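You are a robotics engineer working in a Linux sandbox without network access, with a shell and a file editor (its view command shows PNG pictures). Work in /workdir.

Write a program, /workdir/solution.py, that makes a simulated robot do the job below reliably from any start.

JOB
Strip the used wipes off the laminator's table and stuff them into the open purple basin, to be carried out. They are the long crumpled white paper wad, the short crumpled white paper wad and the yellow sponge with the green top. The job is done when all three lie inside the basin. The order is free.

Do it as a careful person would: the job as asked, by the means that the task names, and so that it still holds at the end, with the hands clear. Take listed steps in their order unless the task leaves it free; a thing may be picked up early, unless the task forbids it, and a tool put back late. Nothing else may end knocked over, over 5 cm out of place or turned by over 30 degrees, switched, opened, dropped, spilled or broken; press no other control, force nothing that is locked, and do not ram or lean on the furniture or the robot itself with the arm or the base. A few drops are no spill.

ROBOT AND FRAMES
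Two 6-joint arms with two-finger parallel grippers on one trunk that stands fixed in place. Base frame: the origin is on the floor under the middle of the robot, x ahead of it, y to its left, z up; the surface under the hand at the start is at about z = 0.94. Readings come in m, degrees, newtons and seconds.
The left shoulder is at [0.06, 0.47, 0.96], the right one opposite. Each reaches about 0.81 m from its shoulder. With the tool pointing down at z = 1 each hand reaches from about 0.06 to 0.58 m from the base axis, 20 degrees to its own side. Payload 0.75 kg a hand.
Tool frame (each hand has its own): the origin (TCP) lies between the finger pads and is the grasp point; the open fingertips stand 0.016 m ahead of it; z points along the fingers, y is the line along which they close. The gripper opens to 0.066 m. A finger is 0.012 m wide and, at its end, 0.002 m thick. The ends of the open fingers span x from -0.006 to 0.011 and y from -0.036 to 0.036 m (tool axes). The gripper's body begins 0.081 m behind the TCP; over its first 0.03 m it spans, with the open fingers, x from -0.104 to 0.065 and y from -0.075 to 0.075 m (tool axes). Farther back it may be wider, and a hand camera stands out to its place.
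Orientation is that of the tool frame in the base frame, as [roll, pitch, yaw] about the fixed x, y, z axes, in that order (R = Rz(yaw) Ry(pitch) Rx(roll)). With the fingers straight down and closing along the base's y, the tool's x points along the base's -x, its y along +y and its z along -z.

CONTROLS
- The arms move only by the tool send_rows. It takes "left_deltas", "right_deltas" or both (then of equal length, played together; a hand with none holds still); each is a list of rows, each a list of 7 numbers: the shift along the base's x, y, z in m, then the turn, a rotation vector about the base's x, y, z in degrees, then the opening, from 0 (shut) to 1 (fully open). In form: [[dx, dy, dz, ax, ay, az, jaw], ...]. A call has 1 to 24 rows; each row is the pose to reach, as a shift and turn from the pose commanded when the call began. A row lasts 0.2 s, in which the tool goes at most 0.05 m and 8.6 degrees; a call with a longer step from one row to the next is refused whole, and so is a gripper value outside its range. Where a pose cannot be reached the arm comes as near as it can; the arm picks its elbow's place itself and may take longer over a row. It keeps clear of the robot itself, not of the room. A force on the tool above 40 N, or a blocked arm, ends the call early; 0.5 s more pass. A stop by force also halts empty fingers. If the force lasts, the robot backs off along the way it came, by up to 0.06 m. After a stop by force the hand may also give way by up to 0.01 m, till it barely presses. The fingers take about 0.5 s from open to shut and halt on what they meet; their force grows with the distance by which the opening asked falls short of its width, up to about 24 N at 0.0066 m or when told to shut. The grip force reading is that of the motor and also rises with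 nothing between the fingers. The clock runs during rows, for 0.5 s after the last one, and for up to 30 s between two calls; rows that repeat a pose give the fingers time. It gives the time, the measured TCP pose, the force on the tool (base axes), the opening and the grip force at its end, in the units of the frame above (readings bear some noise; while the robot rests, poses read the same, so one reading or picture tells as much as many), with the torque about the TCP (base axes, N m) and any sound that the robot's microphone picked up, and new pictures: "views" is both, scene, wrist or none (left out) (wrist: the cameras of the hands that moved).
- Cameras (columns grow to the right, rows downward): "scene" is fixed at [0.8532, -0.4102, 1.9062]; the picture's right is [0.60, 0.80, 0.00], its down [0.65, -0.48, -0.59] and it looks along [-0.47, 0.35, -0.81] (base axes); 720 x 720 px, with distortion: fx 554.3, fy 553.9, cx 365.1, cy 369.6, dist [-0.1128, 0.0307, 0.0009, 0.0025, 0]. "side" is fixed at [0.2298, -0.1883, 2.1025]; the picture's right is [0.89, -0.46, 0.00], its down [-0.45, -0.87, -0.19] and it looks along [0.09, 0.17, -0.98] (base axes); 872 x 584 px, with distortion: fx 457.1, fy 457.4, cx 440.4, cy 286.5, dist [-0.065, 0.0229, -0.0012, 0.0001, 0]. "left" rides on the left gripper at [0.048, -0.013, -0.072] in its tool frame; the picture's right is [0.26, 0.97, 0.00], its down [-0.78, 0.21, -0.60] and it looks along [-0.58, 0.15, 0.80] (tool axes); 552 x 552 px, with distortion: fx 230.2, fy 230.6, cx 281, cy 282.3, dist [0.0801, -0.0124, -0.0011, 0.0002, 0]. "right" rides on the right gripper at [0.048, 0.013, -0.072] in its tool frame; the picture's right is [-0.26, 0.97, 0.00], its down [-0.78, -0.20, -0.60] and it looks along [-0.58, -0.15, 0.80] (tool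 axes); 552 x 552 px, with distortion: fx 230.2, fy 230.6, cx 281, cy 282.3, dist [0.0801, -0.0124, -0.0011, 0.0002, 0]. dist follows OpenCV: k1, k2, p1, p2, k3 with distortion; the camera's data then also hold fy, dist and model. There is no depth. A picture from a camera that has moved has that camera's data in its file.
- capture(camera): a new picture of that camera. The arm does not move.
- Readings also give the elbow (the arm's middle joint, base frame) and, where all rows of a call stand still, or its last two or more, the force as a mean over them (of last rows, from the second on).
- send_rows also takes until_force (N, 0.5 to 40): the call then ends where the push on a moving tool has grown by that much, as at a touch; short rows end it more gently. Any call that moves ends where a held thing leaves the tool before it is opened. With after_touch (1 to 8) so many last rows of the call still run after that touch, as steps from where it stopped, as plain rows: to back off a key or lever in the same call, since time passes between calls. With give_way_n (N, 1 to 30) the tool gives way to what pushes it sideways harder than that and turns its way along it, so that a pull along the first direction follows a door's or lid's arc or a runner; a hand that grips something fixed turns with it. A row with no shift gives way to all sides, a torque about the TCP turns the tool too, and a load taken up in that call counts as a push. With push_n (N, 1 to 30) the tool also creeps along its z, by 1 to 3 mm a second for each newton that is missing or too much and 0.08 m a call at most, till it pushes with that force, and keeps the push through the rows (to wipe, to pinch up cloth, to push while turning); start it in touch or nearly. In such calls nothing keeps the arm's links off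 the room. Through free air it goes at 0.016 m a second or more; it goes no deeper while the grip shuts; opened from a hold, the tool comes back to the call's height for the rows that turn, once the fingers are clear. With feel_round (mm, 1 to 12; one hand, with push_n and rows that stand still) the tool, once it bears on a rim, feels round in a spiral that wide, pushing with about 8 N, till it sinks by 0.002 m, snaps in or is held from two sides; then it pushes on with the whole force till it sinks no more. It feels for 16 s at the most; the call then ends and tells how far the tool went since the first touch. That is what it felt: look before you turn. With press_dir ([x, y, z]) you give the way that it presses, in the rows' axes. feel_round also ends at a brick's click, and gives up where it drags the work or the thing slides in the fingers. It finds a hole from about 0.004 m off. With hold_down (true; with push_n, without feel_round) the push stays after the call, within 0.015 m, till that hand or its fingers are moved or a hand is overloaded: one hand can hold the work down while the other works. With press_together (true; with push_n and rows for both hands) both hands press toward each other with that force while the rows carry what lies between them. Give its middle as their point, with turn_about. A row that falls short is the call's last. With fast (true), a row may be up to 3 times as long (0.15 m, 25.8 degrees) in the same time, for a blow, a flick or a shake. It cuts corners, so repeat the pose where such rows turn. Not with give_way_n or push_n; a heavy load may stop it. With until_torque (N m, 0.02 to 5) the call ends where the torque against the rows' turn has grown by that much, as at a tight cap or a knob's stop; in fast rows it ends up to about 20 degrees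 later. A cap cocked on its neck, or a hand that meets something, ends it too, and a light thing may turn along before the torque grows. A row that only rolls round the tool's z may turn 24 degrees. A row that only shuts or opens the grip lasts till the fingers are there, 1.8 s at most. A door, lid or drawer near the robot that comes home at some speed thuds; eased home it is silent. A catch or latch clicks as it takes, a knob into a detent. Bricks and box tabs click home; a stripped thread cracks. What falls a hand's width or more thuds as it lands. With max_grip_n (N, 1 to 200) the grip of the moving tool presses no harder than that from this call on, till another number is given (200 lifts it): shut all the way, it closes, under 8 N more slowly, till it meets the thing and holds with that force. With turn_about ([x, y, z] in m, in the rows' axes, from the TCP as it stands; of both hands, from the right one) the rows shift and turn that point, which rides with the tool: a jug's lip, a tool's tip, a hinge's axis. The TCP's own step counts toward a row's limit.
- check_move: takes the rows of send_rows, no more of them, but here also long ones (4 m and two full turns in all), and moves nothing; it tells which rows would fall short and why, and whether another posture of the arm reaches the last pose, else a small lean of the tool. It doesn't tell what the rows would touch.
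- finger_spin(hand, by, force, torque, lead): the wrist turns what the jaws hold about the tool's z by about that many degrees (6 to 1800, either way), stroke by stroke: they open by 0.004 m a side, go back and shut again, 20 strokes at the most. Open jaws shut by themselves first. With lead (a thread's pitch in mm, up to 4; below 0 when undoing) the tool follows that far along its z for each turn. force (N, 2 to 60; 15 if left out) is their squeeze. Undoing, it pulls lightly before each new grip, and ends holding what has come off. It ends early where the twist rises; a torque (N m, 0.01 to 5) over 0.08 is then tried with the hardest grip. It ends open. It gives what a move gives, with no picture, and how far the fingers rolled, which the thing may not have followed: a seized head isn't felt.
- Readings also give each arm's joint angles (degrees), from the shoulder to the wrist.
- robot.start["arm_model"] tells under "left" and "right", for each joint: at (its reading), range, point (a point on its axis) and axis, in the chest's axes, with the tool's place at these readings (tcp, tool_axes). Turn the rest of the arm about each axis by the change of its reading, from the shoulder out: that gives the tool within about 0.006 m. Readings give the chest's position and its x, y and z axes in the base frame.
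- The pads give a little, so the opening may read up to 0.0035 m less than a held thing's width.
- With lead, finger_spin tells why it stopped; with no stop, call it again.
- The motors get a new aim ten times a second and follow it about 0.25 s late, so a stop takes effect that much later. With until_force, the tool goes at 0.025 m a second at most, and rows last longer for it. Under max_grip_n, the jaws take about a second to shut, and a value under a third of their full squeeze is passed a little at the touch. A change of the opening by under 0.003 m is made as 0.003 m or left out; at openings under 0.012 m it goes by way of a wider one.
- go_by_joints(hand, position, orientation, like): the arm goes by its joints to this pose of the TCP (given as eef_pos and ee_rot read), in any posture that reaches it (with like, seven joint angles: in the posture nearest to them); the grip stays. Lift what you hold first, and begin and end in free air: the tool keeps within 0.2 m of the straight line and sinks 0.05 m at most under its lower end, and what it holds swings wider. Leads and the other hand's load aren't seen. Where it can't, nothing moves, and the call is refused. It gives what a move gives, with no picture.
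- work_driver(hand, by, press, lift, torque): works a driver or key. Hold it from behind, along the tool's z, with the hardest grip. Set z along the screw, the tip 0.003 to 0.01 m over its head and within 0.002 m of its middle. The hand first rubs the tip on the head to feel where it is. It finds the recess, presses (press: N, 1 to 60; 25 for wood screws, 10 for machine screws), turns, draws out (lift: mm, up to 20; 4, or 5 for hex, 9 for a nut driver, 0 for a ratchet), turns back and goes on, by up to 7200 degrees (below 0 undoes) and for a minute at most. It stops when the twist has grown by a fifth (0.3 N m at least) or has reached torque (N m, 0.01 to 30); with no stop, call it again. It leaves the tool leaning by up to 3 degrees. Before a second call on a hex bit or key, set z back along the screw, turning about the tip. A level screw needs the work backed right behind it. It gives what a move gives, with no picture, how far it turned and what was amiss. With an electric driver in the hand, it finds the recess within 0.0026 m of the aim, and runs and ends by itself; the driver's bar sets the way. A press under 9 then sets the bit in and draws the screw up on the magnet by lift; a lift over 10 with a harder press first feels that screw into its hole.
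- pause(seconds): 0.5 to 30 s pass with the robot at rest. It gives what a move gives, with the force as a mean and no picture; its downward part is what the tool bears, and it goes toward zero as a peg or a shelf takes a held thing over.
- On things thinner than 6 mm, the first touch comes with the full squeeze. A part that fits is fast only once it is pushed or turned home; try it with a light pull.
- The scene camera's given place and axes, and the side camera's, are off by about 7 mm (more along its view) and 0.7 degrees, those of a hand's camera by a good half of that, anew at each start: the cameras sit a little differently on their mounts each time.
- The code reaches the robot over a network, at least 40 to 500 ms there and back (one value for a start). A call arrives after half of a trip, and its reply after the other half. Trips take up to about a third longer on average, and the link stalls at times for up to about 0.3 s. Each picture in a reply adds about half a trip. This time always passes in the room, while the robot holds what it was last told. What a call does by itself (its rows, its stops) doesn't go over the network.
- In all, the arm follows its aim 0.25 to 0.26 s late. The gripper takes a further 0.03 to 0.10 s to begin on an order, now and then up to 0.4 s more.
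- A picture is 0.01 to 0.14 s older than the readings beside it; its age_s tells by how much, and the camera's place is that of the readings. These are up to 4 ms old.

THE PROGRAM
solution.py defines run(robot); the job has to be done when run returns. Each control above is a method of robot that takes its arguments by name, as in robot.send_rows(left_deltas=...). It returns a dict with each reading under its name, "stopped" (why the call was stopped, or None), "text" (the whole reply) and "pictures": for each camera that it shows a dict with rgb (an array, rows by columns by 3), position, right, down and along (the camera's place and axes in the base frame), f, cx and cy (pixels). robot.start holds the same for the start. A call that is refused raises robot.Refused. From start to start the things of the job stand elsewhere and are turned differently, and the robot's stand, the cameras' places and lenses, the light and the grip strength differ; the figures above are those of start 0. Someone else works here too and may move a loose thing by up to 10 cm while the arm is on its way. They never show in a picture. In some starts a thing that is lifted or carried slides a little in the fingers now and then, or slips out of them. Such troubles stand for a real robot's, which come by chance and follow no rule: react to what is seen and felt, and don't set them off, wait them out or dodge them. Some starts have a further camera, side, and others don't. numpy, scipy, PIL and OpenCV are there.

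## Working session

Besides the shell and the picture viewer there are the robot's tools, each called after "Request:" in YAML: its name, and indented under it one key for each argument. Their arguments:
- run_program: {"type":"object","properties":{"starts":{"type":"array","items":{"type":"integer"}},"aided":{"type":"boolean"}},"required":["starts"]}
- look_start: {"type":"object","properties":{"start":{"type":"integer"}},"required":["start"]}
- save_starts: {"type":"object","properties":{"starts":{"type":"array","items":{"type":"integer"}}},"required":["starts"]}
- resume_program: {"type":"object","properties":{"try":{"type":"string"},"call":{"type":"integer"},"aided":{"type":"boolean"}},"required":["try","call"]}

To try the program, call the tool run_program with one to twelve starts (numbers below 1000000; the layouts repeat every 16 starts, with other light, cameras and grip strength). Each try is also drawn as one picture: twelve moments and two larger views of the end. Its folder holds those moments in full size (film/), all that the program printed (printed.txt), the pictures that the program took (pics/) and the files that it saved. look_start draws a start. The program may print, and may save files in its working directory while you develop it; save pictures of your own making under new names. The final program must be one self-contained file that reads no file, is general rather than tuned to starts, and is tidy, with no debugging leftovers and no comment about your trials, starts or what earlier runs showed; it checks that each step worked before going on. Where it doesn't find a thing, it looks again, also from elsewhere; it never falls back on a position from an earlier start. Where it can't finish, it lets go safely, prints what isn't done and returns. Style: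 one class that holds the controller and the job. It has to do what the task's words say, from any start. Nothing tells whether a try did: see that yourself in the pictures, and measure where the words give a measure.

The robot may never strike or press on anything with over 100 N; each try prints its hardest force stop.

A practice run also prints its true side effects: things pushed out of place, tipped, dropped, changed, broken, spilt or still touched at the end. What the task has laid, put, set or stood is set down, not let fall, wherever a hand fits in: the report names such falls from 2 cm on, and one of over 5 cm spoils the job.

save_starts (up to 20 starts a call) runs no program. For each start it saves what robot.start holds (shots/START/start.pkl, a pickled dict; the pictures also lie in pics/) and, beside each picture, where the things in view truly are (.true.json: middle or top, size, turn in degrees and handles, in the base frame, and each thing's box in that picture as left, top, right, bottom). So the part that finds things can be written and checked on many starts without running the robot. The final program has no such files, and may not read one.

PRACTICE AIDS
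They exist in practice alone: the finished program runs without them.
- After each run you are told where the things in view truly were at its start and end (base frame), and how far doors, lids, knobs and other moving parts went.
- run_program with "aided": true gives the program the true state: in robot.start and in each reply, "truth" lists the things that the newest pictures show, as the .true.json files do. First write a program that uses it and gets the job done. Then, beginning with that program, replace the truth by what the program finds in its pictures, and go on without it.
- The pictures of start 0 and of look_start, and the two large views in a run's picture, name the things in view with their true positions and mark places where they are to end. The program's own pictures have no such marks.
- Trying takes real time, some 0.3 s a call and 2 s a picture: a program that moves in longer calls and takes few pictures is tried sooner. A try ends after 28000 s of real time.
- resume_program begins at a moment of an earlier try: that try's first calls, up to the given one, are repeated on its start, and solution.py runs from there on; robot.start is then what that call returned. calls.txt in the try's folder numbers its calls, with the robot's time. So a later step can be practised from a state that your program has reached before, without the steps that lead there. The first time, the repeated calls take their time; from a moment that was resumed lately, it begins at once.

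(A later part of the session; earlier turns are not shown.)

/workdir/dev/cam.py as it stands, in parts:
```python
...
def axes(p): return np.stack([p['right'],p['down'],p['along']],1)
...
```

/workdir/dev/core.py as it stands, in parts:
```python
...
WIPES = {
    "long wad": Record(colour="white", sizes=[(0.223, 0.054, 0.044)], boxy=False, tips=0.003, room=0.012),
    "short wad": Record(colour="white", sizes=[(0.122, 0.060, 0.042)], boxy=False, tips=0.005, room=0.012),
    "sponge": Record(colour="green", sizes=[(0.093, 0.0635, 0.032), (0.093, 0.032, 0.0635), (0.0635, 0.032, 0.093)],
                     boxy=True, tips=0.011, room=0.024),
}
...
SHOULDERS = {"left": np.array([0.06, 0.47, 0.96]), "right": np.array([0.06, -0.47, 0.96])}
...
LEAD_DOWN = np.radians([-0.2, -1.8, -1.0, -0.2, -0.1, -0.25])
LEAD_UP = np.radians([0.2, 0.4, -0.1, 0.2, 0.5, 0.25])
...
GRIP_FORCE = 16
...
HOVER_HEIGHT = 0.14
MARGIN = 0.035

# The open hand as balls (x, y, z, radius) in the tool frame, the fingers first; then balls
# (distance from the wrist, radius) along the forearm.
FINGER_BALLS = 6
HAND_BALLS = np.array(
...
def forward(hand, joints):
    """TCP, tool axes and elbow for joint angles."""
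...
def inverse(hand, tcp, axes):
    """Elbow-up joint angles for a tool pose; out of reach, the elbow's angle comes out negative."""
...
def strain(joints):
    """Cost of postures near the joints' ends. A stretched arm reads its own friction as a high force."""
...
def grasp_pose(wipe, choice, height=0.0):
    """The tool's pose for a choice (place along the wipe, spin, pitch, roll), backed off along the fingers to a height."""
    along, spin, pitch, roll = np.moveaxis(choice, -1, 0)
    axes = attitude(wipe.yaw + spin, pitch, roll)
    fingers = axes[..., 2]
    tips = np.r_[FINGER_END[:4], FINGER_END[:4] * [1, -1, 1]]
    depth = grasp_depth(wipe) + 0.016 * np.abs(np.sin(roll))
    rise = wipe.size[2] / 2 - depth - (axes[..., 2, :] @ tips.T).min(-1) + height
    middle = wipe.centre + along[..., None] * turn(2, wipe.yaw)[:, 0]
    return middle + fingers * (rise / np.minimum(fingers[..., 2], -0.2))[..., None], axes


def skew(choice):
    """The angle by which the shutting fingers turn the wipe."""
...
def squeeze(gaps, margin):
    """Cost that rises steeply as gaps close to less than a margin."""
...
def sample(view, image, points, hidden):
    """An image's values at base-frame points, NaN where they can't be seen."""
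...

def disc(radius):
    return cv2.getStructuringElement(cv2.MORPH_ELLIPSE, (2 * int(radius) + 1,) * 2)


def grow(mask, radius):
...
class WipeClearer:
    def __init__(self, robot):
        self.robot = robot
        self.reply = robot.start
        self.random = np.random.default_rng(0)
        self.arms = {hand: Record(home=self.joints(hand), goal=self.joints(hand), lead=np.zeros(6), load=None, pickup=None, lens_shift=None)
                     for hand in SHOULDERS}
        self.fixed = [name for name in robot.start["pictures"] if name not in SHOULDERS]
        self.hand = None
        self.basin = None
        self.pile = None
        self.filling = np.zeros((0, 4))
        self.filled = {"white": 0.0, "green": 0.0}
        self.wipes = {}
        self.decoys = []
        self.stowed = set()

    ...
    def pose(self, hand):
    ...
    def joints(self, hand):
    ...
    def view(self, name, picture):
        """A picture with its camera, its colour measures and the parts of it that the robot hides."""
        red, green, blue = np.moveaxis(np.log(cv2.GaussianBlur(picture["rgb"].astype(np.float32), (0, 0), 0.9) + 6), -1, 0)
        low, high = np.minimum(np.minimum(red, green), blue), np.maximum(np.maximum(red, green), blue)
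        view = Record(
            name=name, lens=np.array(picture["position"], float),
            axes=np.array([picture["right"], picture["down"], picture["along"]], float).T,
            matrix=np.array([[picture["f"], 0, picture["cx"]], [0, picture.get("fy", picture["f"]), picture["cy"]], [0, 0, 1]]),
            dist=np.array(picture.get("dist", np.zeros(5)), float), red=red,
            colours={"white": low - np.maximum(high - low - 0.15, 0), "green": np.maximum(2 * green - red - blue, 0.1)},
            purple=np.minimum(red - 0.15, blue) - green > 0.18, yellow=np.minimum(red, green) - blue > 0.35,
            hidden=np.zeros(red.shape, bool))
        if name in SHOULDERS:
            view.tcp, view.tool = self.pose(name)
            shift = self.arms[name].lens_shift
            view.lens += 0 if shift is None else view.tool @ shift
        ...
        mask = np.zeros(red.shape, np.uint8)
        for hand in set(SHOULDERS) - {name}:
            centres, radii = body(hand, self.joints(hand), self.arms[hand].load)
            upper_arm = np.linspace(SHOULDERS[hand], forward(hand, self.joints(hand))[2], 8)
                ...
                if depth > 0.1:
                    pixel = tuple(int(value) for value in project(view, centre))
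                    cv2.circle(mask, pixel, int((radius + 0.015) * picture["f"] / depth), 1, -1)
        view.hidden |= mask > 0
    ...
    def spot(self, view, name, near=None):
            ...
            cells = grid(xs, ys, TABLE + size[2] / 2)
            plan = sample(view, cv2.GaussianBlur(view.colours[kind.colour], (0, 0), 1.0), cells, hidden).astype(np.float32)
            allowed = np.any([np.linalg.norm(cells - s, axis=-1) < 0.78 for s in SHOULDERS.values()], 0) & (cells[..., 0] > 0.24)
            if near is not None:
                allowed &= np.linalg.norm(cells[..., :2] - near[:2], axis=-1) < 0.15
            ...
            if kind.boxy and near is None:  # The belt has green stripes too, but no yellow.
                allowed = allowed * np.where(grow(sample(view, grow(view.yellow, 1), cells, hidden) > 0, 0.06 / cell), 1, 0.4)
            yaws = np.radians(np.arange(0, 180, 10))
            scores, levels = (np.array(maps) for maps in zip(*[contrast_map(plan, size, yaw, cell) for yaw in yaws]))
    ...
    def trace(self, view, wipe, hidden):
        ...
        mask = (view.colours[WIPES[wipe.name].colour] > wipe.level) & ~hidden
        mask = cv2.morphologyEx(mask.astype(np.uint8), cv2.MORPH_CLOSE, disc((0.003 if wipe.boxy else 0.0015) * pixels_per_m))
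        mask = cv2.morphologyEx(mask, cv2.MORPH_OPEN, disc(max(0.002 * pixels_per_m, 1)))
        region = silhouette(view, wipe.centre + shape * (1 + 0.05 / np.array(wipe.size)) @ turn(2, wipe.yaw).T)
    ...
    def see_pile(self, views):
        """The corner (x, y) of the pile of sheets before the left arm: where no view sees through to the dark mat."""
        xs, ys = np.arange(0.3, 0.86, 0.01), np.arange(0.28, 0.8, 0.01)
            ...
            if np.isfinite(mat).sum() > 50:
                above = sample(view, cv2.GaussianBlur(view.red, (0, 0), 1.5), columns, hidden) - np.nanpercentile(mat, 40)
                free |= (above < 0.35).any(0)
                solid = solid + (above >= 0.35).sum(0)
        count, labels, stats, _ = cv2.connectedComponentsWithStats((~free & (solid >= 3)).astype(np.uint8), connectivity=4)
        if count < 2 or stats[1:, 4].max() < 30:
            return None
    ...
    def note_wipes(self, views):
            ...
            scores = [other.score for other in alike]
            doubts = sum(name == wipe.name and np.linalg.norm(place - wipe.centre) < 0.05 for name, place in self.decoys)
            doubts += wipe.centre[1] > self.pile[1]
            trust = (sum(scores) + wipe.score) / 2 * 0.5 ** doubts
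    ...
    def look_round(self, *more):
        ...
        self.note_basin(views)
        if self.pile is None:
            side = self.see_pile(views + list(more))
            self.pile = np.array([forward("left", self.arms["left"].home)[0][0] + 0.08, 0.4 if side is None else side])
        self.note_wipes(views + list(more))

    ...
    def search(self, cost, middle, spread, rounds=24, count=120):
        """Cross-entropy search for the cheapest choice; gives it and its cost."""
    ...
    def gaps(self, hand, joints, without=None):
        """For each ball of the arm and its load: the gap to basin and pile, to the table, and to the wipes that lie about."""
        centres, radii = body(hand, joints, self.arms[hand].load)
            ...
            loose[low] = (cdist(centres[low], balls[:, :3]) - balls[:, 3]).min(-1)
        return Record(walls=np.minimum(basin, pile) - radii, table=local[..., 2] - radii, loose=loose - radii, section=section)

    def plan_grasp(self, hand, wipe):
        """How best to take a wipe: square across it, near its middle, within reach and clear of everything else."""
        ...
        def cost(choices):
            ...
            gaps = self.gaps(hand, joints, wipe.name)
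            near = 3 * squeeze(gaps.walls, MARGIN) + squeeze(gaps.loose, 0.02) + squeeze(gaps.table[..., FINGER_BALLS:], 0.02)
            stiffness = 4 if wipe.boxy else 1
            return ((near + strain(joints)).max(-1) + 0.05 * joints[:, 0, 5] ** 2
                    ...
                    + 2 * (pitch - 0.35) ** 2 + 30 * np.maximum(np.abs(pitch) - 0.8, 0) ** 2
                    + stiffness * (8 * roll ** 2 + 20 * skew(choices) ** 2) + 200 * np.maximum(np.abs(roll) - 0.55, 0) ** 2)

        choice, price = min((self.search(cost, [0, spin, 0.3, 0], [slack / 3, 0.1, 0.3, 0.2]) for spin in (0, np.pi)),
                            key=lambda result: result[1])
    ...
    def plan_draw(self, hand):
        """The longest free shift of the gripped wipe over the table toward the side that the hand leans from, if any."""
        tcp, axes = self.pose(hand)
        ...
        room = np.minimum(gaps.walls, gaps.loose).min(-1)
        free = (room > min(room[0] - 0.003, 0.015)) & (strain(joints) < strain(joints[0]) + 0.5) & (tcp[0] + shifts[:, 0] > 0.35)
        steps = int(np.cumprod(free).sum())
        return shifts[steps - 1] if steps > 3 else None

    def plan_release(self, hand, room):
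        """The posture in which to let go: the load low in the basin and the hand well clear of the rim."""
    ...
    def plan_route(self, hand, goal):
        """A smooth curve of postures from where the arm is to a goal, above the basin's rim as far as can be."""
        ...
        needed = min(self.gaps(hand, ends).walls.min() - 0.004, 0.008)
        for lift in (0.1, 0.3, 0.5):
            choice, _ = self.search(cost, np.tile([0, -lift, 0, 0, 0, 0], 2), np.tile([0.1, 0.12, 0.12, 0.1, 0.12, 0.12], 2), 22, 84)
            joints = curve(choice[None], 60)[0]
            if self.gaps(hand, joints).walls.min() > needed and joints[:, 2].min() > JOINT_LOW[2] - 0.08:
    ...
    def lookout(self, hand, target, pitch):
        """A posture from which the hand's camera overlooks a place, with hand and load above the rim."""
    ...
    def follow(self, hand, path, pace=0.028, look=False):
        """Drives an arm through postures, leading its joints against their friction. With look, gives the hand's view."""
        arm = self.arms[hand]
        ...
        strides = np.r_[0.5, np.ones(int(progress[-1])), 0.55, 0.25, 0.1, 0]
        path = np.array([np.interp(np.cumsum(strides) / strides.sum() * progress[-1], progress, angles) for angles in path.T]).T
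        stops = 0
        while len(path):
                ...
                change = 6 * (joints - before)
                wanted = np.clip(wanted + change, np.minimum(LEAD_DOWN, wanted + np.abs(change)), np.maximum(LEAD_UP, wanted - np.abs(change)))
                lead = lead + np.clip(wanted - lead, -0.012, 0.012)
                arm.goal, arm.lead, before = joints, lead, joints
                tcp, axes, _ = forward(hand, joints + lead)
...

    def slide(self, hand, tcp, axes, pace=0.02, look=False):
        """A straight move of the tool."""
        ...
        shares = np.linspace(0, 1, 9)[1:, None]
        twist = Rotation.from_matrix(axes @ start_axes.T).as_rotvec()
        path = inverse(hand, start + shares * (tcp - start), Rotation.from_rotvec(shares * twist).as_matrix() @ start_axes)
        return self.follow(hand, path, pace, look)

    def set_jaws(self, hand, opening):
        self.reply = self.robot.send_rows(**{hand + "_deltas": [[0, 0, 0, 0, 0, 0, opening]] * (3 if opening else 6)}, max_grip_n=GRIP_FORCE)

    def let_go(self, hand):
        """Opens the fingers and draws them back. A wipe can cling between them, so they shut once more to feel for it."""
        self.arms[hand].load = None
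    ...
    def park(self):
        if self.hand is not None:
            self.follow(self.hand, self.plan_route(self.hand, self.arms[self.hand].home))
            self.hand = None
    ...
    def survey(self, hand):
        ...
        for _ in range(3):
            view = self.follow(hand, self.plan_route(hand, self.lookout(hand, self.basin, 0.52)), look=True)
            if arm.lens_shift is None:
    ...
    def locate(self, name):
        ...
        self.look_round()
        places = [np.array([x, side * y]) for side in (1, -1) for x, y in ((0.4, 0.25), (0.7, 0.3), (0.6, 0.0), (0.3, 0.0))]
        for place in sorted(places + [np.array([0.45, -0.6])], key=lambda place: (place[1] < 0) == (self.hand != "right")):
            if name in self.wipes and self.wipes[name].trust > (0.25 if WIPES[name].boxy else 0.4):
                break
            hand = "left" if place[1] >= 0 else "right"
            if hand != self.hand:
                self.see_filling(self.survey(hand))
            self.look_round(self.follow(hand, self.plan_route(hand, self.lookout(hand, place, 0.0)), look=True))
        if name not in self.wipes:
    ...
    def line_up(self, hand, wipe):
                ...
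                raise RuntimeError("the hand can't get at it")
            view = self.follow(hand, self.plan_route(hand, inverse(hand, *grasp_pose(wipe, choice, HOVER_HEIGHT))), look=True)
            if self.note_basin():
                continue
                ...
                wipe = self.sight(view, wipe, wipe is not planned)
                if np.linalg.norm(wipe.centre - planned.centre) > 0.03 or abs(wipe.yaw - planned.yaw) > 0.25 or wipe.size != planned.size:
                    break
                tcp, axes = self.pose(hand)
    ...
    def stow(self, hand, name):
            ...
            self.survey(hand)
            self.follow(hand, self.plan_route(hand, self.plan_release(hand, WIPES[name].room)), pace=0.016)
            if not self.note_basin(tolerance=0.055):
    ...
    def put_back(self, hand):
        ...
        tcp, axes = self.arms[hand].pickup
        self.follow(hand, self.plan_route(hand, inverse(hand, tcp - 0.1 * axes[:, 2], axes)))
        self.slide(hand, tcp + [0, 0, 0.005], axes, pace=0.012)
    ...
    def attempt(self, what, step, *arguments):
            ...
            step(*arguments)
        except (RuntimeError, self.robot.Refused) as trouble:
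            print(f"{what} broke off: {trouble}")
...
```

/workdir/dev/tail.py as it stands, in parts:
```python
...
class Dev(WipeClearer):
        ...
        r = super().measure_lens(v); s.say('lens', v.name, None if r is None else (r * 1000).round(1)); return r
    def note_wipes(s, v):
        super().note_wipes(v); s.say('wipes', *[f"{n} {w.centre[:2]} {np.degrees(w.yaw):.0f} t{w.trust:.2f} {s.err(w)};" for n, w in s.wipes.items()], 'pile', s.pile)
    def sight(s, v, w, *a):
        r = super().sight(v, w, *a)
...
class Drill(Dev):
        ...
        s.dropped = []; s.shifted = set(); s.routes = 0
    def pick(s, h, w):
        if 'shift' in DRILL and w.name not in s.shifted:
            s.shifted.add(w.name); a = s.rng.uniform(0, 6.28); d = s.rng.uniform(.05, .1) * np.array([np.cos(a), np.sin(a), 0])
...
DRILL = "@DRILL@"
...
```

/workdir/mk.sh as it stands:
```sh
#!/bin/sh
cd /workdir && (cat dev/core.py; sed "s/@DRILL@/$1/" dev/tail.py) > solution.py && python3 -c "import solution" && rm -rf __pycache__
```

View /workdir/runs/014_start5524/film.png

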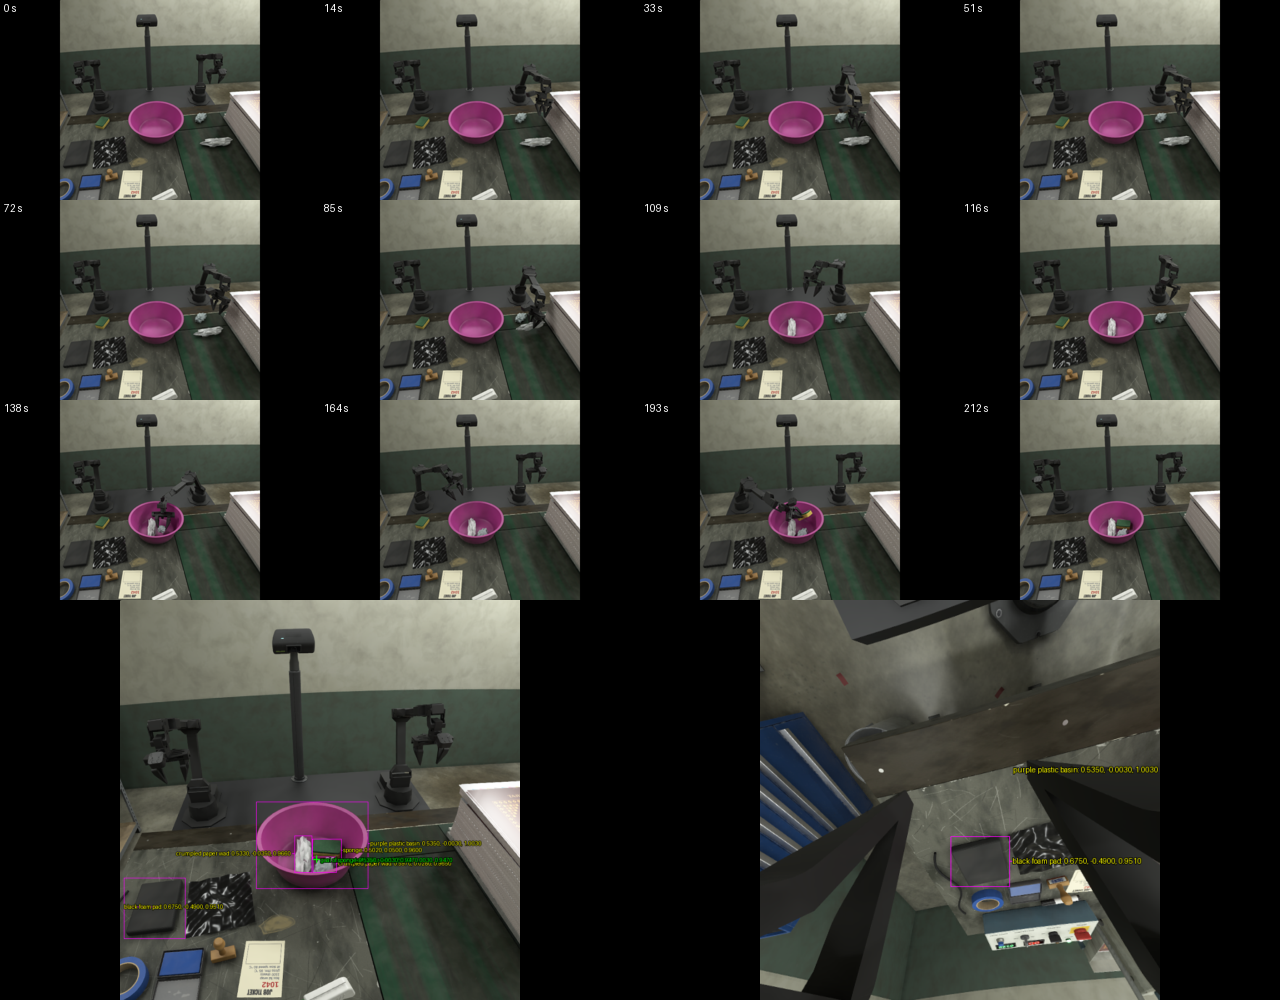

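```bash
cd /workdir && cp dev/core.py dev/core_014.py && python3 - <<'EOF'
p='dev/core.py'; s=open(p).read()
def rep(a,b):
    global s
    assert s.count(a)==1,(s.count(a),a)
    s=s.replace(a,b)
rep('''"""The tool's pose for a choice (place along the wipe, spin, pitch, roll), backed off along the fingers to a height."""''',
    '''"""The tool's pose for a choice (place along the wipe, spin, pitch, roll), drawn back to a height."""''')
rep('''        self.arms = {hand: Record(home=self.joints(hand), goal=self.joints(hand), lead=np.zeros(6), load=None, pickup=None, lens_shift=None)
                     for hand in SHOULDERS}
''','''        self.arms = {hand: Record(home=self.joints(hand), goal=self.joints(hand), lead=np.zeros(6),
                                  load=None, pickup=None, lens_shift=None) for hand in SHOULDERS}
''')
rep('''        self.pile = None
''','''        # Until the pile of sheets has been seen, all the room ahead of the left hand counts as taken by it.
        self.pile, self.pile_seen = self.pose("left")[0][:2] + [0.08, -0.07], False
''')
rep('''        if self.pile is None:
            side = self.see_pile(views + list(more))
            self.pile = np.array([forward("left", self.arms["left"].home)[0][0] + 0.08, 0.4 if side is None else side])
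''','''        if not self.pile_seen and (side := self.see_pile(views + list(more))) is not None:
            self.pile[1], self.pile_seen = side, True
''')
rep('''"""The corner (x, y) of the pile of sheets before the left arm: where no view sees through to the dark mat."""''',
    '''"""The y at which the pile of sheets before the left arm begins: where no view sees through to the dark mat."""''')
rep('''        red, green, blue = np.moveaxis(np.log(cv2.GaussianBlur(picture["rgb"].astype(np.float32), (0, 0), 0.9) + 6), -1, 0)
''','''        red, green, blue = np.moveaxis(np.log(blur(picture["rgb"], 0.9) + 6), -1, 0)
        fx, fy = picture["f"], picture.get("fy", picture["f"])
''')
rep('''np.array([[picture["f"], 0, picture["cx"]], [0, picture.get("fy", picture["f"]), picture["cy"]], [0, 0, 1]]),''',
    '''np.array([[fx, 0, picture["cx"]], [0, fy, picture["cy"]], [0, 0, 1]]),''')
rep('''int((radius + 0.015) * picture["f"] / depth)''','''int((radius + 0.015) * fx / depth)''')
rep('''def disc(radius):''','''def blur(image, sigma):
    return cv2.GaussianBlur(image.astype(np.float32), (0, 0), sigma)


def disc(radius):''')
rep('''sample(view, cv2.GaussianBlur(view.colours[kind.colour], (0, 0), 1.0), cells, hidden)''','''sample(view, blur(view.colours[kind.colour], 1.0), cells, hidden)''')
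rep('''            allowed = np.any([np.linalg.norm(cells - s, axis=-1) < 0.78 for s in SHOULDERS.values()], 0) & (cells[..., 0] > 0.24)
''','''            allowed = np.any([np.linalg.norm(cells - shoulder, axis=-1) < 0.78 for shoulder in SHOULDERS.values()], 0)
            allowed &= cells[..., 0] > 0.24
''')
rep('''                allowed = allowed * np.where(grow(sample(view, grow(view.yellow, 1), cells, hidden) > 0, 0.06 / cell), 1, 0.4)
''','''                yellow = sample(view, grow(view.yellow, 1), cells, hidden) > 0
                allowed = allowed * np.where(grow(yellow, 0.06 / cell), 1, 0.4)
''')
rep('''        mask = cv2.morphologyEx(mask.astype(np.uint8), cv2.MORPH_CLOSE, disc((0.003 if wipe.boxy else 0.0015) * pixels_per_m))
''','''        cracks = 0.003 if wipe.boxy else 0.0015
        mask = cv2.morphologyEx(mask.astype(np.uint8), cv2.MORPH_CLOSE, disc(cracks * pixels_per_m))
''')
rep('''sample(view, cv2.GaussianBlur(view.red, (0, 0), 1.5), columns, hidden)''','''sample(view, blur(view.red, 1.5), columns, hidden)''')
rep('''        count, labels, stats, _ = cv2.connectedComponentsWithStats((~free & (solid >= 3)).astype(np.uint8), connectivity=4)
''','''        taken = (~free & (solid >= 3)).astype(np.uint8)
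        count, labels, stats, _ = cv2.connectedComponentsWithStats(taken, connectivity=4)
''')
rep('''            doubts = sum(name == wipe.name and np.linalg.norm(place - wipe.centre) < 0.05 for name, place in self.decoys)
''','''            doubts = sum(np.linalg.norm(place - wipe.centre) < 0.05 for name, place in self.decoys if name == wipe.name)
''')
rep('''"""For each ball of the arm and its load: the gap to basin and pile, to the table, and to the wipes that lie about."""''',
    '''"""For each ball of the arm and its load: the gap to basin and pile, to the table and to the loose wipes."""''')
rep('''        return Record(walls=np.minimum(basin, pile) - radii, table=local[..., 2] - radii, loose=loose - radii, section=section)
''','''        return Record(walls=np.minimum(basin, pile) - radii, table=local[..., 2] - radii, loose=loose - radii,
                      section=section)
''')
rep('''            near = 3 * squeeze(gaps.walls, MARGIN) + squeeze(gaps.loose, 0.02) + squeeze(gaps.table[..., FINGER_BALLS:], 0.02)
''','''            near = (3 * squeeze(gaps.walls, MARGIN) + squeeze(gaps.loose, 0.02)
                    + squeeze(gaps.table[..., FINGER_BALLS:], 0.02))
''')
rep('''                    + stiffness * (8 * roll ** 2 + 20 * skew(choices) ** 2) + 200 * np.maximum(np.abs(roll) - 0.55, 0) ** 2)
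''','''                    + stiffness * (8 * roll ** 2 + 20 * skew(choices) ** 2)
                    + 200 * np.maximum(np.abs(roll) - 0.55, 0) ** 2)
''')
rep('''"""The longest free shift of the gripped wipe over the table toward the side that the hand leans from, if any."""''',
    '''"""The longest free shift of the gripped wipe over the table toward the side that the hand leans from."""''')
rep('''        free = (room > min(room[0] - 0.003, 0.015)) & (strain(joints) < strain(joints[0]) + 0.5) & (tcp[0] + shifts[:, 0] > 0.35)
        steps = int(np.cumprod(free).sum())
''','''        free = (room > min(room[0] - 0.003, 0.015)) & (strain(joints) < strain(joints[0]) + 0.5)
        steps = int(np.cumprod(free & (tcp[0] + shifts[:, 0] > 0.35)).sum())
''')
rep('''        for lift in (0.1, 0.3, 0.5):
            choice, _ = self.search(cost, np.tile([0, -lift, 0, 0, 0, 0], 2), np.tile([0.1, 0.12, 0.12, 0.1, 0.12, 0.12], 2), 22, 84)
''','''        for lift in (0.1, 0.3, 0.5):
            choice, _ = self.search(cost, [0, -lift, 0, 0, 0, 0] * 2, [0.1, 0.12, 0.12] * 4, rounds=22, count=84)
''')
rep('''"""Drives an arm through postures, leading its joints against their friction. With look, gives the hand's view."""''',
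    '''"""Drives an arm through postures, leading its joints against their friction; with look, gives its view."""''')
rep('''        path = np.array([np.interp(np.cumsum(strides) / strides.sum() * progress[-1], progress, angles) for angles in path.T]).T
''','''        marks = np.cumsum(strides) / strides.sum() * progress[-1]
        path = np.array([np.interp(marks, progress, angles) for angles in path.T]).T
''')
rep('''                wanted = np.clip(wanted + change, np.minimum(LEAD_DOWN, wanted + np.abs(change)), np.maximum(LEAD_UP, wanted - np.abs(change)))
''','''                wanted = np.clip(wanted + change, np.minimum(LEAD_DOWN, wanted + np.abs(change)),
                                 np.maximum(LEAD_UP, wanted - np.abs(change)))
''')
rep('''        twist = Rotation.from_matrix(axes @ start_axes.T).as_rotvec()
        path = inverse(hand, start + shares * (tcp - start), Rotation.from_rotvec(shares * twist).as_matrix() @ start_axes)
        return self.follow(hand, path, pace, look)
''','''        twists = Rotation.from_rotvec(shares * Rotation.from_matrix(axes @ start_axes.T).as_rotvec()).as_matrix()
        return self.follow(hand, inverse(hand, start + shares * (tcp - start), twists @ start_axes), pace, look)
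''')
rep('''        self.reply = self.robot.send_rows(**{hand + "_deltas": [[0, 0, 0, 0, 0, 0, opening]] * (3 if opening else 6)}, max_grip_n=GRIP_FORCE)
''','''        rows = [[0, 0, 0, 0, 0, 0, opening]] * (3 if opening else 6)
        self.reply = self.robot.send_rows(**{hand + "_deltas": rows}, max_grip_n=GRIP_FORCE)
''')
rep('''"""Opens the fingers and draws them back. A wipe can cling between them, so they shut once more to feel for it."""''',
    '''"""Opens the fingers and draws them back. A wipe can cling between them, so they shut again to feel for it."""''')
rep('''        places = [np.array([x, side * y]) for side in (1, -1) for x, y in ((0.4, 0.25), (0.7, 0.3), (0.6, 0.0), (0.3, 0.0))]
        for place in sorted(places + [np.array([0.45, -0.6])], key=lambda place: (place[1] < 0) == (self.hand != "right")):
            if name in self.wipes and self.wipes[name].trust > (0.25 if WIPES[name].boxy else 0.4):
                break
            hand = "left" if place[1] >= 0 else "right"
            if hand != self.hand:
''','''        for hand, *place in sorted(SEARCH_POINTS, key=lambda point: point[0] != (self.hand or "left")):
            if name in self.wipes and self.wipes[name].trust > (0.25 if WIPES[name].boxy else 0.4):
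                break
            if hand != self.hand:
''')
rep('''MARGIN = 0.035
''','''MARGIN = 0.035
# Points at which the hands' cameras are aimed in turn to overlook the whole table.
SEARCH_POINTS = [("left", 0.4, 0.25), ("left", 0.7, 0.3), ("left", 0.6, 0.0), ("left", 0.3, 0.0),
                 ("right", 0.4, -0.25), ("right", 0.7, -0.3), ("right", 0.45, -0.6), ("right", 0.3, 0.0)]
''')
rep('''            view = self.follow(hand, self.plan_route(hand, inverse(hand, *grasp_pose(wipe, choice, HOVER_HEIGHT))), look=True)
''','''            view = self.go(hand, inverse(hand, *grasp_pose(wipe, choice, HOVER_HEIGHT)), look=True)
''')
rep('''    def slide(self, hand, tcp, axes, pace=0.02, look=False):''','''    def go(self, hand, goal, **manner):
        """A move to a posture on a route clear of the room."""
        return self.follow(hand, self.plan_route(hand, goal), **manner)

    def slide(self, hand, tcp, axes, pace=0.02, look=False):''')
rep('''self.follow(self.hand, self.plan_route(self.hand, self.arms[self.hand].home))''','''self.go(self.hand, self.arms[self.hand].home)''')
rep('''self.follow(hand, self.plan_route(hand, self.lookout(hand, self.basin, 0.52)), look=True)''','''self.go(hand, self.lookout(hand, self.basin, 0.52), look=True)''')
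rep('''self.follow(hand, self.plan_route(hand, self.lookout(hand, place, 0.0)), look=True)''','''self.go(hand, self.lookout(hand, np.array(place), 0.0), look=True)''')
rep('''self.follow(hand, self.plan_route(hand, self.plan_release(hand, WIPES[name].room)), pace=0.016)''','''self.go(hand, self.plan_release(hand, WIPES[name].room), pace=0.016)''')
rep('''self.follow(hand, self.plan_route(hand, inverse(hand, tcp - 0.1 * axes[:, 2], axes)))''','''self.go(hand, inverse(hand, tcp - 0.1 * axes[:, 2], axes))''')
rep('''                if np.linalg.norm(wipe.centre - planned.centre) > 0.03 or abs(wipe.yaw - planned.yaw) > 0.25 or wipe.size != planned.size:
''','''                moved = np.linalg.norm(wipe.centre - planned.centre) > 0.03 or abs(wipe.yaw - planned.yaw) > 0.25
                if moved or wipe.size != planned.size:
''')
rep('''except (RuntimeError, self.robot.Refused) as trouble:''','''except (RuntimeError, ValueError, self.robot.Refused) as trouble:''')
open(p,'w').write(s)
EOF
awk 'length > 120 {print FNR": "$0}' dev/core.py; wc -l dev/core.py
python3 - <<'EOF'
import ast,re
s=open('/workdir/dev/core.py').read(); t=ast.parse(s)
names=[n.name for n in ast.walk(t) if isinstance(n,(ast.FunctionDef,ast.ClassDef))]
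for n in t.body:
    if isinstance(n,ast.Assign):
        for x in ast.walk(n.targets[0]):
            if isinstance(x,ast.Name): names.append(x.id)
    if isinstance(n,(ast.Import,ast.ImportFrom)): names+= [a.asname or a.name for a in n.names]
print('used once:',[n for n in names if len(re.findall(r'\b'+n+r'\b',s))<2])
EOF
cat dev/t_perc.py | head -40
```

```text
965 dev/core.py
used once: ['run', '__init__']
import pickle,sys,glob,time; sys.path.insert(0,'dev'); sys.path.insert(0,'.')
from core import *
from tools_truth import truth
from multiprocessing import Pool
np.set_printoptions(precision=3,suppress=True,linewidth=200)
ids=sorted(int(p.split('/')[1]) for p in glob.glob('shots/*'))
def true_things(i):
    o={}
    for t in truth(i%16):
        if t['name']=='sponge':
            c=np.array(t['corners']); a=c[1]-c[0]; b=c[2]-c[1]
            if np.linalg.norm(a)<np.linalg.norm(b): a=b
            o['sponge']=(np.array(t['centre']),np.arctan2(a[1],a[0]))
        if t['name']=='crumpled paper wad': o['long wad' if t['size'][0]>.2 else 'short wad']=(np.array(t['centre']),np.radians(t['yaw']))
        if t['name']=='purple plastic basin': o['basin']=np.array(t['centre'])
        if t['name']=='paper slip': o['pile']=np.array(t['centre'][:2])-[0.359,0.588]+[0.412,0.455]
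    return o
def one(i):
    cv2.setNumThreads(1)
    s=pickle.load(open(f'shots/{i}/start.pkl','rb')); T=true_things(i); out=[]
    for cn in('scene','side'):
        w=WipeClearer(Record(start=s)); t0=time.process_time()
        v=w.view(cn,s['pictures'][cn]); b=w.see_basin(v); w.basin=b.foot
        p=w.see_pile([v]); r=dict(i=i,cam=cn,basin=np.r_[(b.foot-T['basin'])[:2],b.weight],pile=np.nan if p is None else np.ravel(p)[-1]-T['pile'][1])
        w.pile=np.array([.38,.4 if p is None else p])
        F=w.see_wipes(v,list(WIPES)); r['t']=time.process_time()-t0
        for n in WIPES:
            good=[f for f in F if f.name==n and np.linalg.norm(f.centre[:2]-T[n][0][:2])<.06]; bad=[f for f in F if f.name==n and np.linalg.norm(f.centre[:2]-T[n][0][:2])>=.06]
            r[n]=np.r_[(good[0].centre-T[n][0])[:2],np.degrees((good[0].yaw-T[n][1]+np.pi/2)%np.pi-np.pi/2),good[0].score,good[0].share,good[0].size[1]] if good else None
            r[n+'bad']=[(f.centre[:2].round(2).tolist(),round(float(f.score),2)) for f in bad]
        out.append(r)
    return out
if __name__=='__main__':
    R=sum(Pool(2).map(one,ids),[])
    print('time',np.mean([r['t'] for r in R]))
    print('basin',*np.percentile([r['basin'] for r in R],[0,16,50,84,100],axis=0).T)
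    print('pile',np.nanpercentile([r['pile'] for r in R],[0,5,16,50,84,95,100]),[(r['i'],r['cam'],round(r['pile'],3)) for r in R if not -.05<r['pile']<.02])
    for n in WIPES:
        print(n,*np.percentile([r[n] for r in R if r[n] is not None],[0,5,50,95,100],axis=0).T,sep='\n   ')
        print('  missed',[(r['i'],r['cam']) for r in R if r[n] is None]); B=[(r['i'],r['cam'],*b) for r in R for b in r[n+'bad']]; print('  false',len(B),sorted(B,key=lambda b:-b[3])[:8])
```

```bash
cd /workdir && python3 - <<'EOF'
p='dev/tail.py'; s=open(p).read()
a="""    def pick(s, h, w):
        if 'shift'"""
assert s.count(a)==1
s=s.replace(a,"""    def note_wipes(s, v):
        super().note_wipes([x for x in v if x.name in SHOULDERS] if 'blind' in DRILL else v)
"""+a)
open(p,'w').write(s)
EOF
./mk.sh "blind noside" && echo built
```

```text
built
```

Request:
run_program:
  starts: [20,9]
  aided: true

```text
start 20: the program ran to its end; ended at 212 s after 119 calls; force stops 0; side effects: none; picture: runs/015_start20/film.png
truly, at the start (base frame, m): crumpled paper wad middle [0.461, 0.337, 0.961], turned 125.0 degrees; purple plastic basin middle [0.535, -0.003, 1.003], turned -90.0 degrees; crumpled paper wad middle [0.703, 0.357, 0.962], turned -92.0 degrees; sponge middle [0.423, -0.383, 0.956]; paper slip middle [0.409, 0.638, 0.94], its own corners [[0.404, 0.658, 0.94], [0.404, 0.618, 0.94], [0.415, 0.618, 0.94], [0.415, 0.658, 0.94]], 100% lying open; emergency stop middle [0.432, 0.799, 0.969], slid to 0.0 (shut 0.0, open 0.007); black foam pad middle [0.675, -0.49, 0.951]
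truly, at the end (base frame, m): crumpled paper wad middle [0.591, 0.034, 0.965], turned 161.0 degrees; purple plastic basin middle [0.535, -0.003, 1.003], turned -90.0 degrees; crumpled paper wad middle [0.528, -0.034, 0.966], turned -22.0 degrees; sponge middle [0.524, -0.001, 1.0]; paper slip middle [0.409, 0.638, 0.94], its own corners [[0.404, 0.658, 0.94], [0.404, 0.618, 0.94], [0.415, 0.618, 0.94], [0.415, 0.658, 0.94]], 100% lying open; black foam pad middle [0.675, -0.49, 0.951]
truly, parts that move: emergency stop slides from 0 (shut) to 7 (open) mm: 0 at the start, 0 to 0 on the way, 0 at the end; conveyor belt slides from -3 (shut) to 3 (open) mm: 0 at the start, 0 to 0 on the way, 0 at the end
All three wipes lie in the basin.

start 9: the program ran to its end; ended at 205 s after 113 calls; force stops 0; side effects: none; picture: runs/015_start9/film.png
truly, at the start (base frame, m): crumpled paper wad middle [0.385, 0.221, 0.961], turned 45.0 degrees; purple plastic basin middle [0.485, -0.053, 1.003], turned -90.0 degrees; crumpled paper wad middle [0.572, 0.343, 0.962], turned -40.0 degrees; sponge middle [0.374, -0.353, 0.956]; paper slip middle [0.359, 0.588, 0.94], its own corners [[0.354, 0.608, 0.94], [0.354, 0.568, 0.94], [0.365, 0.568, 0.94], [0.365, 0.608, 0.94]], 100% lying open; emergency stop middle [0.382, 0.749, 0.969], slid to 0.0 (shut 0.0, open 0.007); black foam pad middle [0.625, -0.54, 0.951]; flattened black plastic bag middle [0.622, -0.35, 0.943], its own corners [[0.507, -0.267, 0.94], [0.537, -0.46, 0.948], [0.738, -0.433, 0.94], [0.708, -0.24, 0.948]], 97% lying open; speed knob middle [0.386, 0.816, 0.95], turned to 0.0 degrees (shut -135.0, open 135.0); printed sheet middle [0.678, 0.637, 1.161], its own corners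 [[0.425, 0.83, 1.162], [0.412, 0.461, 1.161], [0.931, 0.443, 1.161], [0.944, 0.812, 1.162]], 100% lying open; printed sheet middle [0.676, 0.648, 1.162], its own corners [[0.421, 0.84, 1.163], [0.411, 0.47, 1.162], [0.931, 0.456, 1.162], [0.941, 0.826, 1.163]], 100% lying open; printed sheet middle [0.68, 0.64, 1.161], its own corners [[0.429, 0.837, 1.161], [0.412, 0.467, 1.16], [0.931, 0.444, 1.16], [0.948, 0.814, 1.161]], 100% lying open; printed sheet middle [0.677, 0.648, 1.161], its own corners [[0.421, 0.839, 1.161], [0.413, 0.469, 1.16], [0.933, 0.458, 1.16], [0.941, 0.828, 1.161]], 100% lying open; printed sheet middle [0.68, 0.642, 1.162], its own corners [[0.421, 0.829, 1.163], [0.419, 0.459, 1.162], [0.939, 0.456, 1.162], [0.941, 0.826, 1.163]], 100% lying open; stack of printed sheets middle [0.678, 0.648, 1.144], turned -91.0 degrees; printed sheet middle [0.686, 0.645, 1.162], its own corners [[0.436, 0.844, 1.162], [0.417, 0.474, 1.161], [0.936, 0.447, 1.161], [0.955, 0.817, 1.162]], 100% lying open
truly, at the end (base frame, m): crumpled paper wad middle [0.55, -0.049, 0.965], turned -24.0 degrees; purple plastic basin middle [0.485, -0.053, 1.003], turned -90.0 degrees; crumpled paper wad middle [0.483, -0.099, 0.966], turned -4.0 degrees; sponge middle [0.439, -0.003, 0.96]; black foam pad middle [0.625, -0.54, 0.951]; flattened black plastic bag middle [0.622, -0.35, 0.943], its own corners [[0.507, -0.267, 0.94], [0.537, -0.46, 0.948], [0.738, -0.433, 0.94], [0.708, -0.24, 0.948]], 97% lying open; printed sheet middle [0.678, 0.637, 1.161], its own corners [[0.425, 0.83, 1.162], [0.412, 0.461, 1.161], [0.931, 0.443, 1.161], [0.944, 0.812, 1.162]], 100% lying open; printed sheet middle [0.676, 0.648, 1.162], its own corners [[0.421, 0.84, 1.163],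 [0.411, 0.47, 1.162], [0.931, 0.456, 1.162], [0.941, 0.826, 1.163]], 100% lying open; printed sheet middle [0.68, 0.642, 1.162], its own corners [[0.421, 0.829, 1.163], [0.419, 0.459, 1.162], [0.939, 0.456, 1.162], [0.941, 0.826, 1.163]], 100% lying open; stack of printed sheets middle [0.678, 0.648, 1.144], turned -91.0 degrees; printed sheet middle [0.686, 0.645, 1.162], its own corners [[0.436, 0.844, 1.162], [0.417, 0.474, 1.161], [0.936, 0.447, 1.161], [0.955, 0.817, 1.162]], 100% lying open; waste paper pad middle [0.649, 0.608, 0.942], turned -91.0 degrees; waste paper pad middle [0.672, 0.606, 0.966], turned -91.0 degrees; stack of printed sheets middle [0.706, 0.644, 1.113], turned -90.0 degrees
truly, parts that move: emergency stop slides from 0 (shut) to 7 (open) mm: 0 at the start, 0 to 0 on the way, 0 at the end; speed knob turns from -135 (shut) to 135 (open) degrees: 0 at the start, 0 to 0 on the way, 0 at the end
All three wipes lie in the basin.
```

```bash
cd /workdir && for s in 20 9; do grep -E "=====|wipes|grasp|jaws [01]|STOP|PRINT|after jaws|before jaws" runs/015_start$s/dbg.txt | cut -c1-200; echo; done; cp dev/core.py solution.py && python3 -c "import solution" && rm -rf __pycache__ && cmp solution.py dev/core.py && echo final
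```

```text
[  0   0.0] ===== long wad
[  1   0.0] wipes pile [0.38 0.53]
[  7   9.5] wipes short wad [0.44  0.338] 133 t0.94 err [-21   1   0] 8; pile [0.38 0.53]
[ 10  14.3] wipes short wad [0.449 0.334] 129 t1.00 err [-12  -3   0] 4; long wad [0.68  0.348] 94 t0.69 err [-23  -9   0] 6; sponge [0.441 0.275] 178 t0.21 err [ 18 658  15] 20; pile [0.38 0.53]
[ 17  27.2] grasp left 16 [175.  17.  24.]
[ 19  31.3] before jaws long wad true [0.703, 0.357, 0.962] yaw -92.0 tilt 0 [0.94, 0.985] in tool [-5  1 12] model  basin [0.535, -0.003] -90.0
[ 20  33.9] jaws 0 0.0406 10.6
[ 21  33.9] after jaws long wad true [0.703, 0.355, 0.963] yaw -88.0 tilt 2 [0.939, 0.986] in tool [-7  1  9] model  basin [0.535, -0.003] -90.0
[ 23  39.0] jaws 1 0.0656 0.1
[ 31  50.3] grasp left 14 [177.  22.  13.]
[ 33  56.8] jaws 0 0.0387 11.5
[ 41  71.0] before jaws long wad true [0.529, -0.018, 0.991] yaw -21.0 tilt 36 [0.931, 1.052] in tool [-7 -8  6] model  basin [0.535, -0.003] -90.0
[ 42  73.2] jaws 1 0.0656 0.2
[ 43  73.2] after jaws long wad true [0.529, -0.035, 0.966] yaw -21.0 tilt 0 [0.944, 0.989] in tool [  2 -12  34] model  basin [0.535, -0.003] -90.0
[ 45  79.2] jaws 0 0.0 4.7
[ 46  80.9] jaws 1 0.0656 0.0
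[ 48  85.0] ===== short wad
[ 49  85.0] wipes short wad [0.449 0.334] 129 t0.80 err [-12  -3   0] 4; sponge [0.441 0.275] 178 t0.17 err [ 18 658  15] 20; pile [0.38 0.53]
[ 56  95.8] grasp left 9 [180.  23.  -1.]
[ 58  99.2] before jaws short wad true [0.459, 0.334, 0.961] yaw 126.0 tilt 0 [0.94, 0.982] in tool [-14   0   7] model  basin [0.535, -0.003] -90.0
[ 59 102.6] jaws 0 0.0435 13.6
[ 60 102.6] after jaws short wad true [0.458, 0.332, 0.961] yaw 127.0 tilt 0 [0.94, 0.982] in tool [-13  -1   7] model  basin [0.535, -0.003] -90.0
[ 68 116.3] before jaws short wad true [0.587, 0.03, 1.014] yaw 167.0 tilt 32 [0.963, 1.065] in tool [-14 -12  -3] model  basin [0.535, -0.003] -90.0
[ 69 118.4] jaws 1 0.0659 0.0
[ 70 118.4] after jaws short wad true [0.591, 0.034, 0.965] yaw 161.0 tilt 0 [0.944, 0.986] in tool [21 -8 28] model  basin [0.535, -0.003] -90.0
[ 72 124.7] jaws 0 0.0 3.6
[ 73 126.4] jaws 1 0.0659 0.1
[ 75 130.8] ===== sponge
[ 76 130.8] wipes sponge [0.441 0.275] 178 t0.14 err [ 18 658  15] 20; pile [0.38 0.53]
[ 79 135.2] wipes sponge [0.441 0.275] 178 t0.11 err [ 18 658  15] 20; pile [0.38 0.53]
[ 82 140.2] wipes sponge [0.44  0.269] -1 t0.22 err [ 17 652  16] 21; pile [0.38 0.53]
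[ 85 145.4] wipes sponge [0.383 0.204] 184 t0.21 err [-40 587  18] 25; pile [0.38 0.53]
[ 88 151.1] wipes sponge [ 0.428 -0.39 ] -18 t0.29 err [ 5 -7  0] 4; pile [0.38 0.53]
[ 99 173.2] grasp right -3 [ 0. 19.  0.]
[101 176.3] before jaws sponge true [0.423, -0.383, 0.956] yaw 158.55226367289467 tilt None None in tool [-1 -1 16] model  basin [0.535, -0.003] -90.0
[102 180.1] jaws 0 0.0288 11.6
[103 180.1] after jaws sponge true [0.423, -0.383, 0.956] yaw 158.57470620191262 tilt None None in tool [-1  0 15] model  basin [0.535, -0.003] -90.0
[111 193.2] before jaws sponge true [0.523, -0.006, 1.033] yaw -133.6251652194306 tilt None None in tool [-4 -4 15] model  basin [0.535, -0.003] -90.0
[112 196.1] jaws 1 0.0659 0.1
[113 196.1] after jaws sponge true [0.524, -0.001, 1.0] yaw -135.88140399658218 tilt None None in tool [14 -2 43] model  basin [0.535, -0.003] -90.0
[115 202.5] jaws 0 0.0 0.0
[116 204.3] jaws 1 0.0659 0.0
[119 212.3] PRINT All three wipes lie in the basin.

[  0   0.0] ===== long wad
[  1   0.0] wipes pile [0.38 0.47]
[  7  10.3] wipes long wad [0.533 0.336] 138 t0.79 err [-39  -7   0] -2; short wad [0.364 0.215] 42 t0.60 err [-21  -6   0] -3; pile [0.38 0.47]
[ 19  29.7] grasp left 11 [180.  13.   2.]
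[ 21  33.3] before jaws long wad true [0.572, 0.343, 0.962] yaw -40.0 tilt 0 [0.94, 0.985] in tool [-17   5   3] model  basin [0.485, -0.053] -90.0
[ 22  36.0] jaws 0 0.0396 13.7
[ 23  36.0] after jaws long wad true [0.569, 0.337, 0.962] yaw -38.0 tilt 3 [0.938, 0.986] in tool [-18  -2   2] model  basin [0.485, -0.053] -90.0
[ 31  51.2] before jaws long wad true [0.485, -0.086, 1.004] yaw -5.0 tilt 44 [0.941, 1.067] in tool [-13  -6   2] model  basin [0.485, -0.053] -90.0
[ 32  54.0] jaws 1 0.0659 0.6
[ 33  54.0] after jaws long wad true [0.484, -0.099, 0.966] yaw -4.0 tilt 0 [0.944, 0.989] in tool [ 3  7 36] model  basin [0.485, -0.053] -90.0
[ 35  59.9] jaws 0 0.0 17.9
[ 36  61.6] jaws 1 0.0655 0.1
[ 38  66.3] ===== short wad
[ 39  66.3] wipes short wad [0.364 0.215] 42 t0.48 err [-21  -6   0] -3; pile [0.38 0.47]
[ 46  79.7] grasp left -6 [ 0. 16. -1.]
[ 48  83.2] before jaws short wad true [0.385, 0.222, 0.961] yaw 45.0 tilt 0 [0.94, 0.982] in tool [-12  -7   7] model  basin [0.485, -0.053] -90.0
[ 49  85.8] jaws 0 0.0461 11.8
[ 50  85.8] after jaws short wad true [0.385, 0.226, 0.961] yaw 50.0 tilt 1 [0.94, 0.983] in tool [-14  -4   7] model  basin [0.485, -0.053] -90.0
[ 59 102.8] before jaws short wad true [0.531, -0.051, 1.012] yaw -22.0 tilt 31 [0.96, 1.063] in tool [-14 -11   9] model  basin [0.485, -0.053] -90.0
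[ 60 106.1] jaws 1 0.0655 0.1
[ 61 106.1] after jaws short wad true [0.55, -0.049, 0.965] yaw -24.0 tilt 0 [0.944, 0.986] in tool [ 6  3 49] model  basin [0.485, -0.053] -90.0
[ 63 112.2] jaws 0 0.0 12.8
[ 64 114.9] jaws 1 0.0659 0.0
[ 66 118.9] ===== sponge
[ 67 118.9] wipes pile [0.38 0.47]
[ 70 123.7] wipes pile [0.38 0.47]
[ 73 128.6] wipes pile [0.38 0.47]
[ 76 133.1] wipes pile [0.38 0.47]
[ 79 137.5] wipes pile [0.38 0.47]
[ 86 153.2] wipes sponge [ 0.38 -0.36] 55 t0.71 err [ 6 -7  0] -6; pile [0.38 0.47]
[ 93 165.6] grasp right -3 [-0. 19. -0.]
[ 95 168.8] before jaws sponge true [0.374, -0.351, 0.961] yaw -123.69006752597979 tilt None None in tool [-7  2 11] model  basin [0.485, -0.053] -90.0
[ 96 172.5] jaws 0 0.0281 12.2
[ 97 172.5] after jaws sponge true [0.373, -0.349, 0.962] yaw -111.80140948635179 tilt None None in tool [-8  2  9] model  basin [0.485, -0.053] -90.0
[105 186.1] before jaws sponge true [0.439, 0.009, 1.0] yaw -145.1755108430432 tilt None None in tool [-3  4 23] model  basin [0.485, -0.053] -90.0
[106 188.7] jaws 1 0.0655 0.1
[107 188.7] after jaws sponge true [0.439, -0.003, 0.96] yaw -137.72631099390628 tilt None None in tool [ 13 -23  50] model  basin [0.485, -0.053] -90.0
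[109 194.8] jaws 0 0.0 0.1
[110 196.7] jaws 1 0.0659 0.1
[113 205.1] PRINT All three wipes lie in the basin.

final
```

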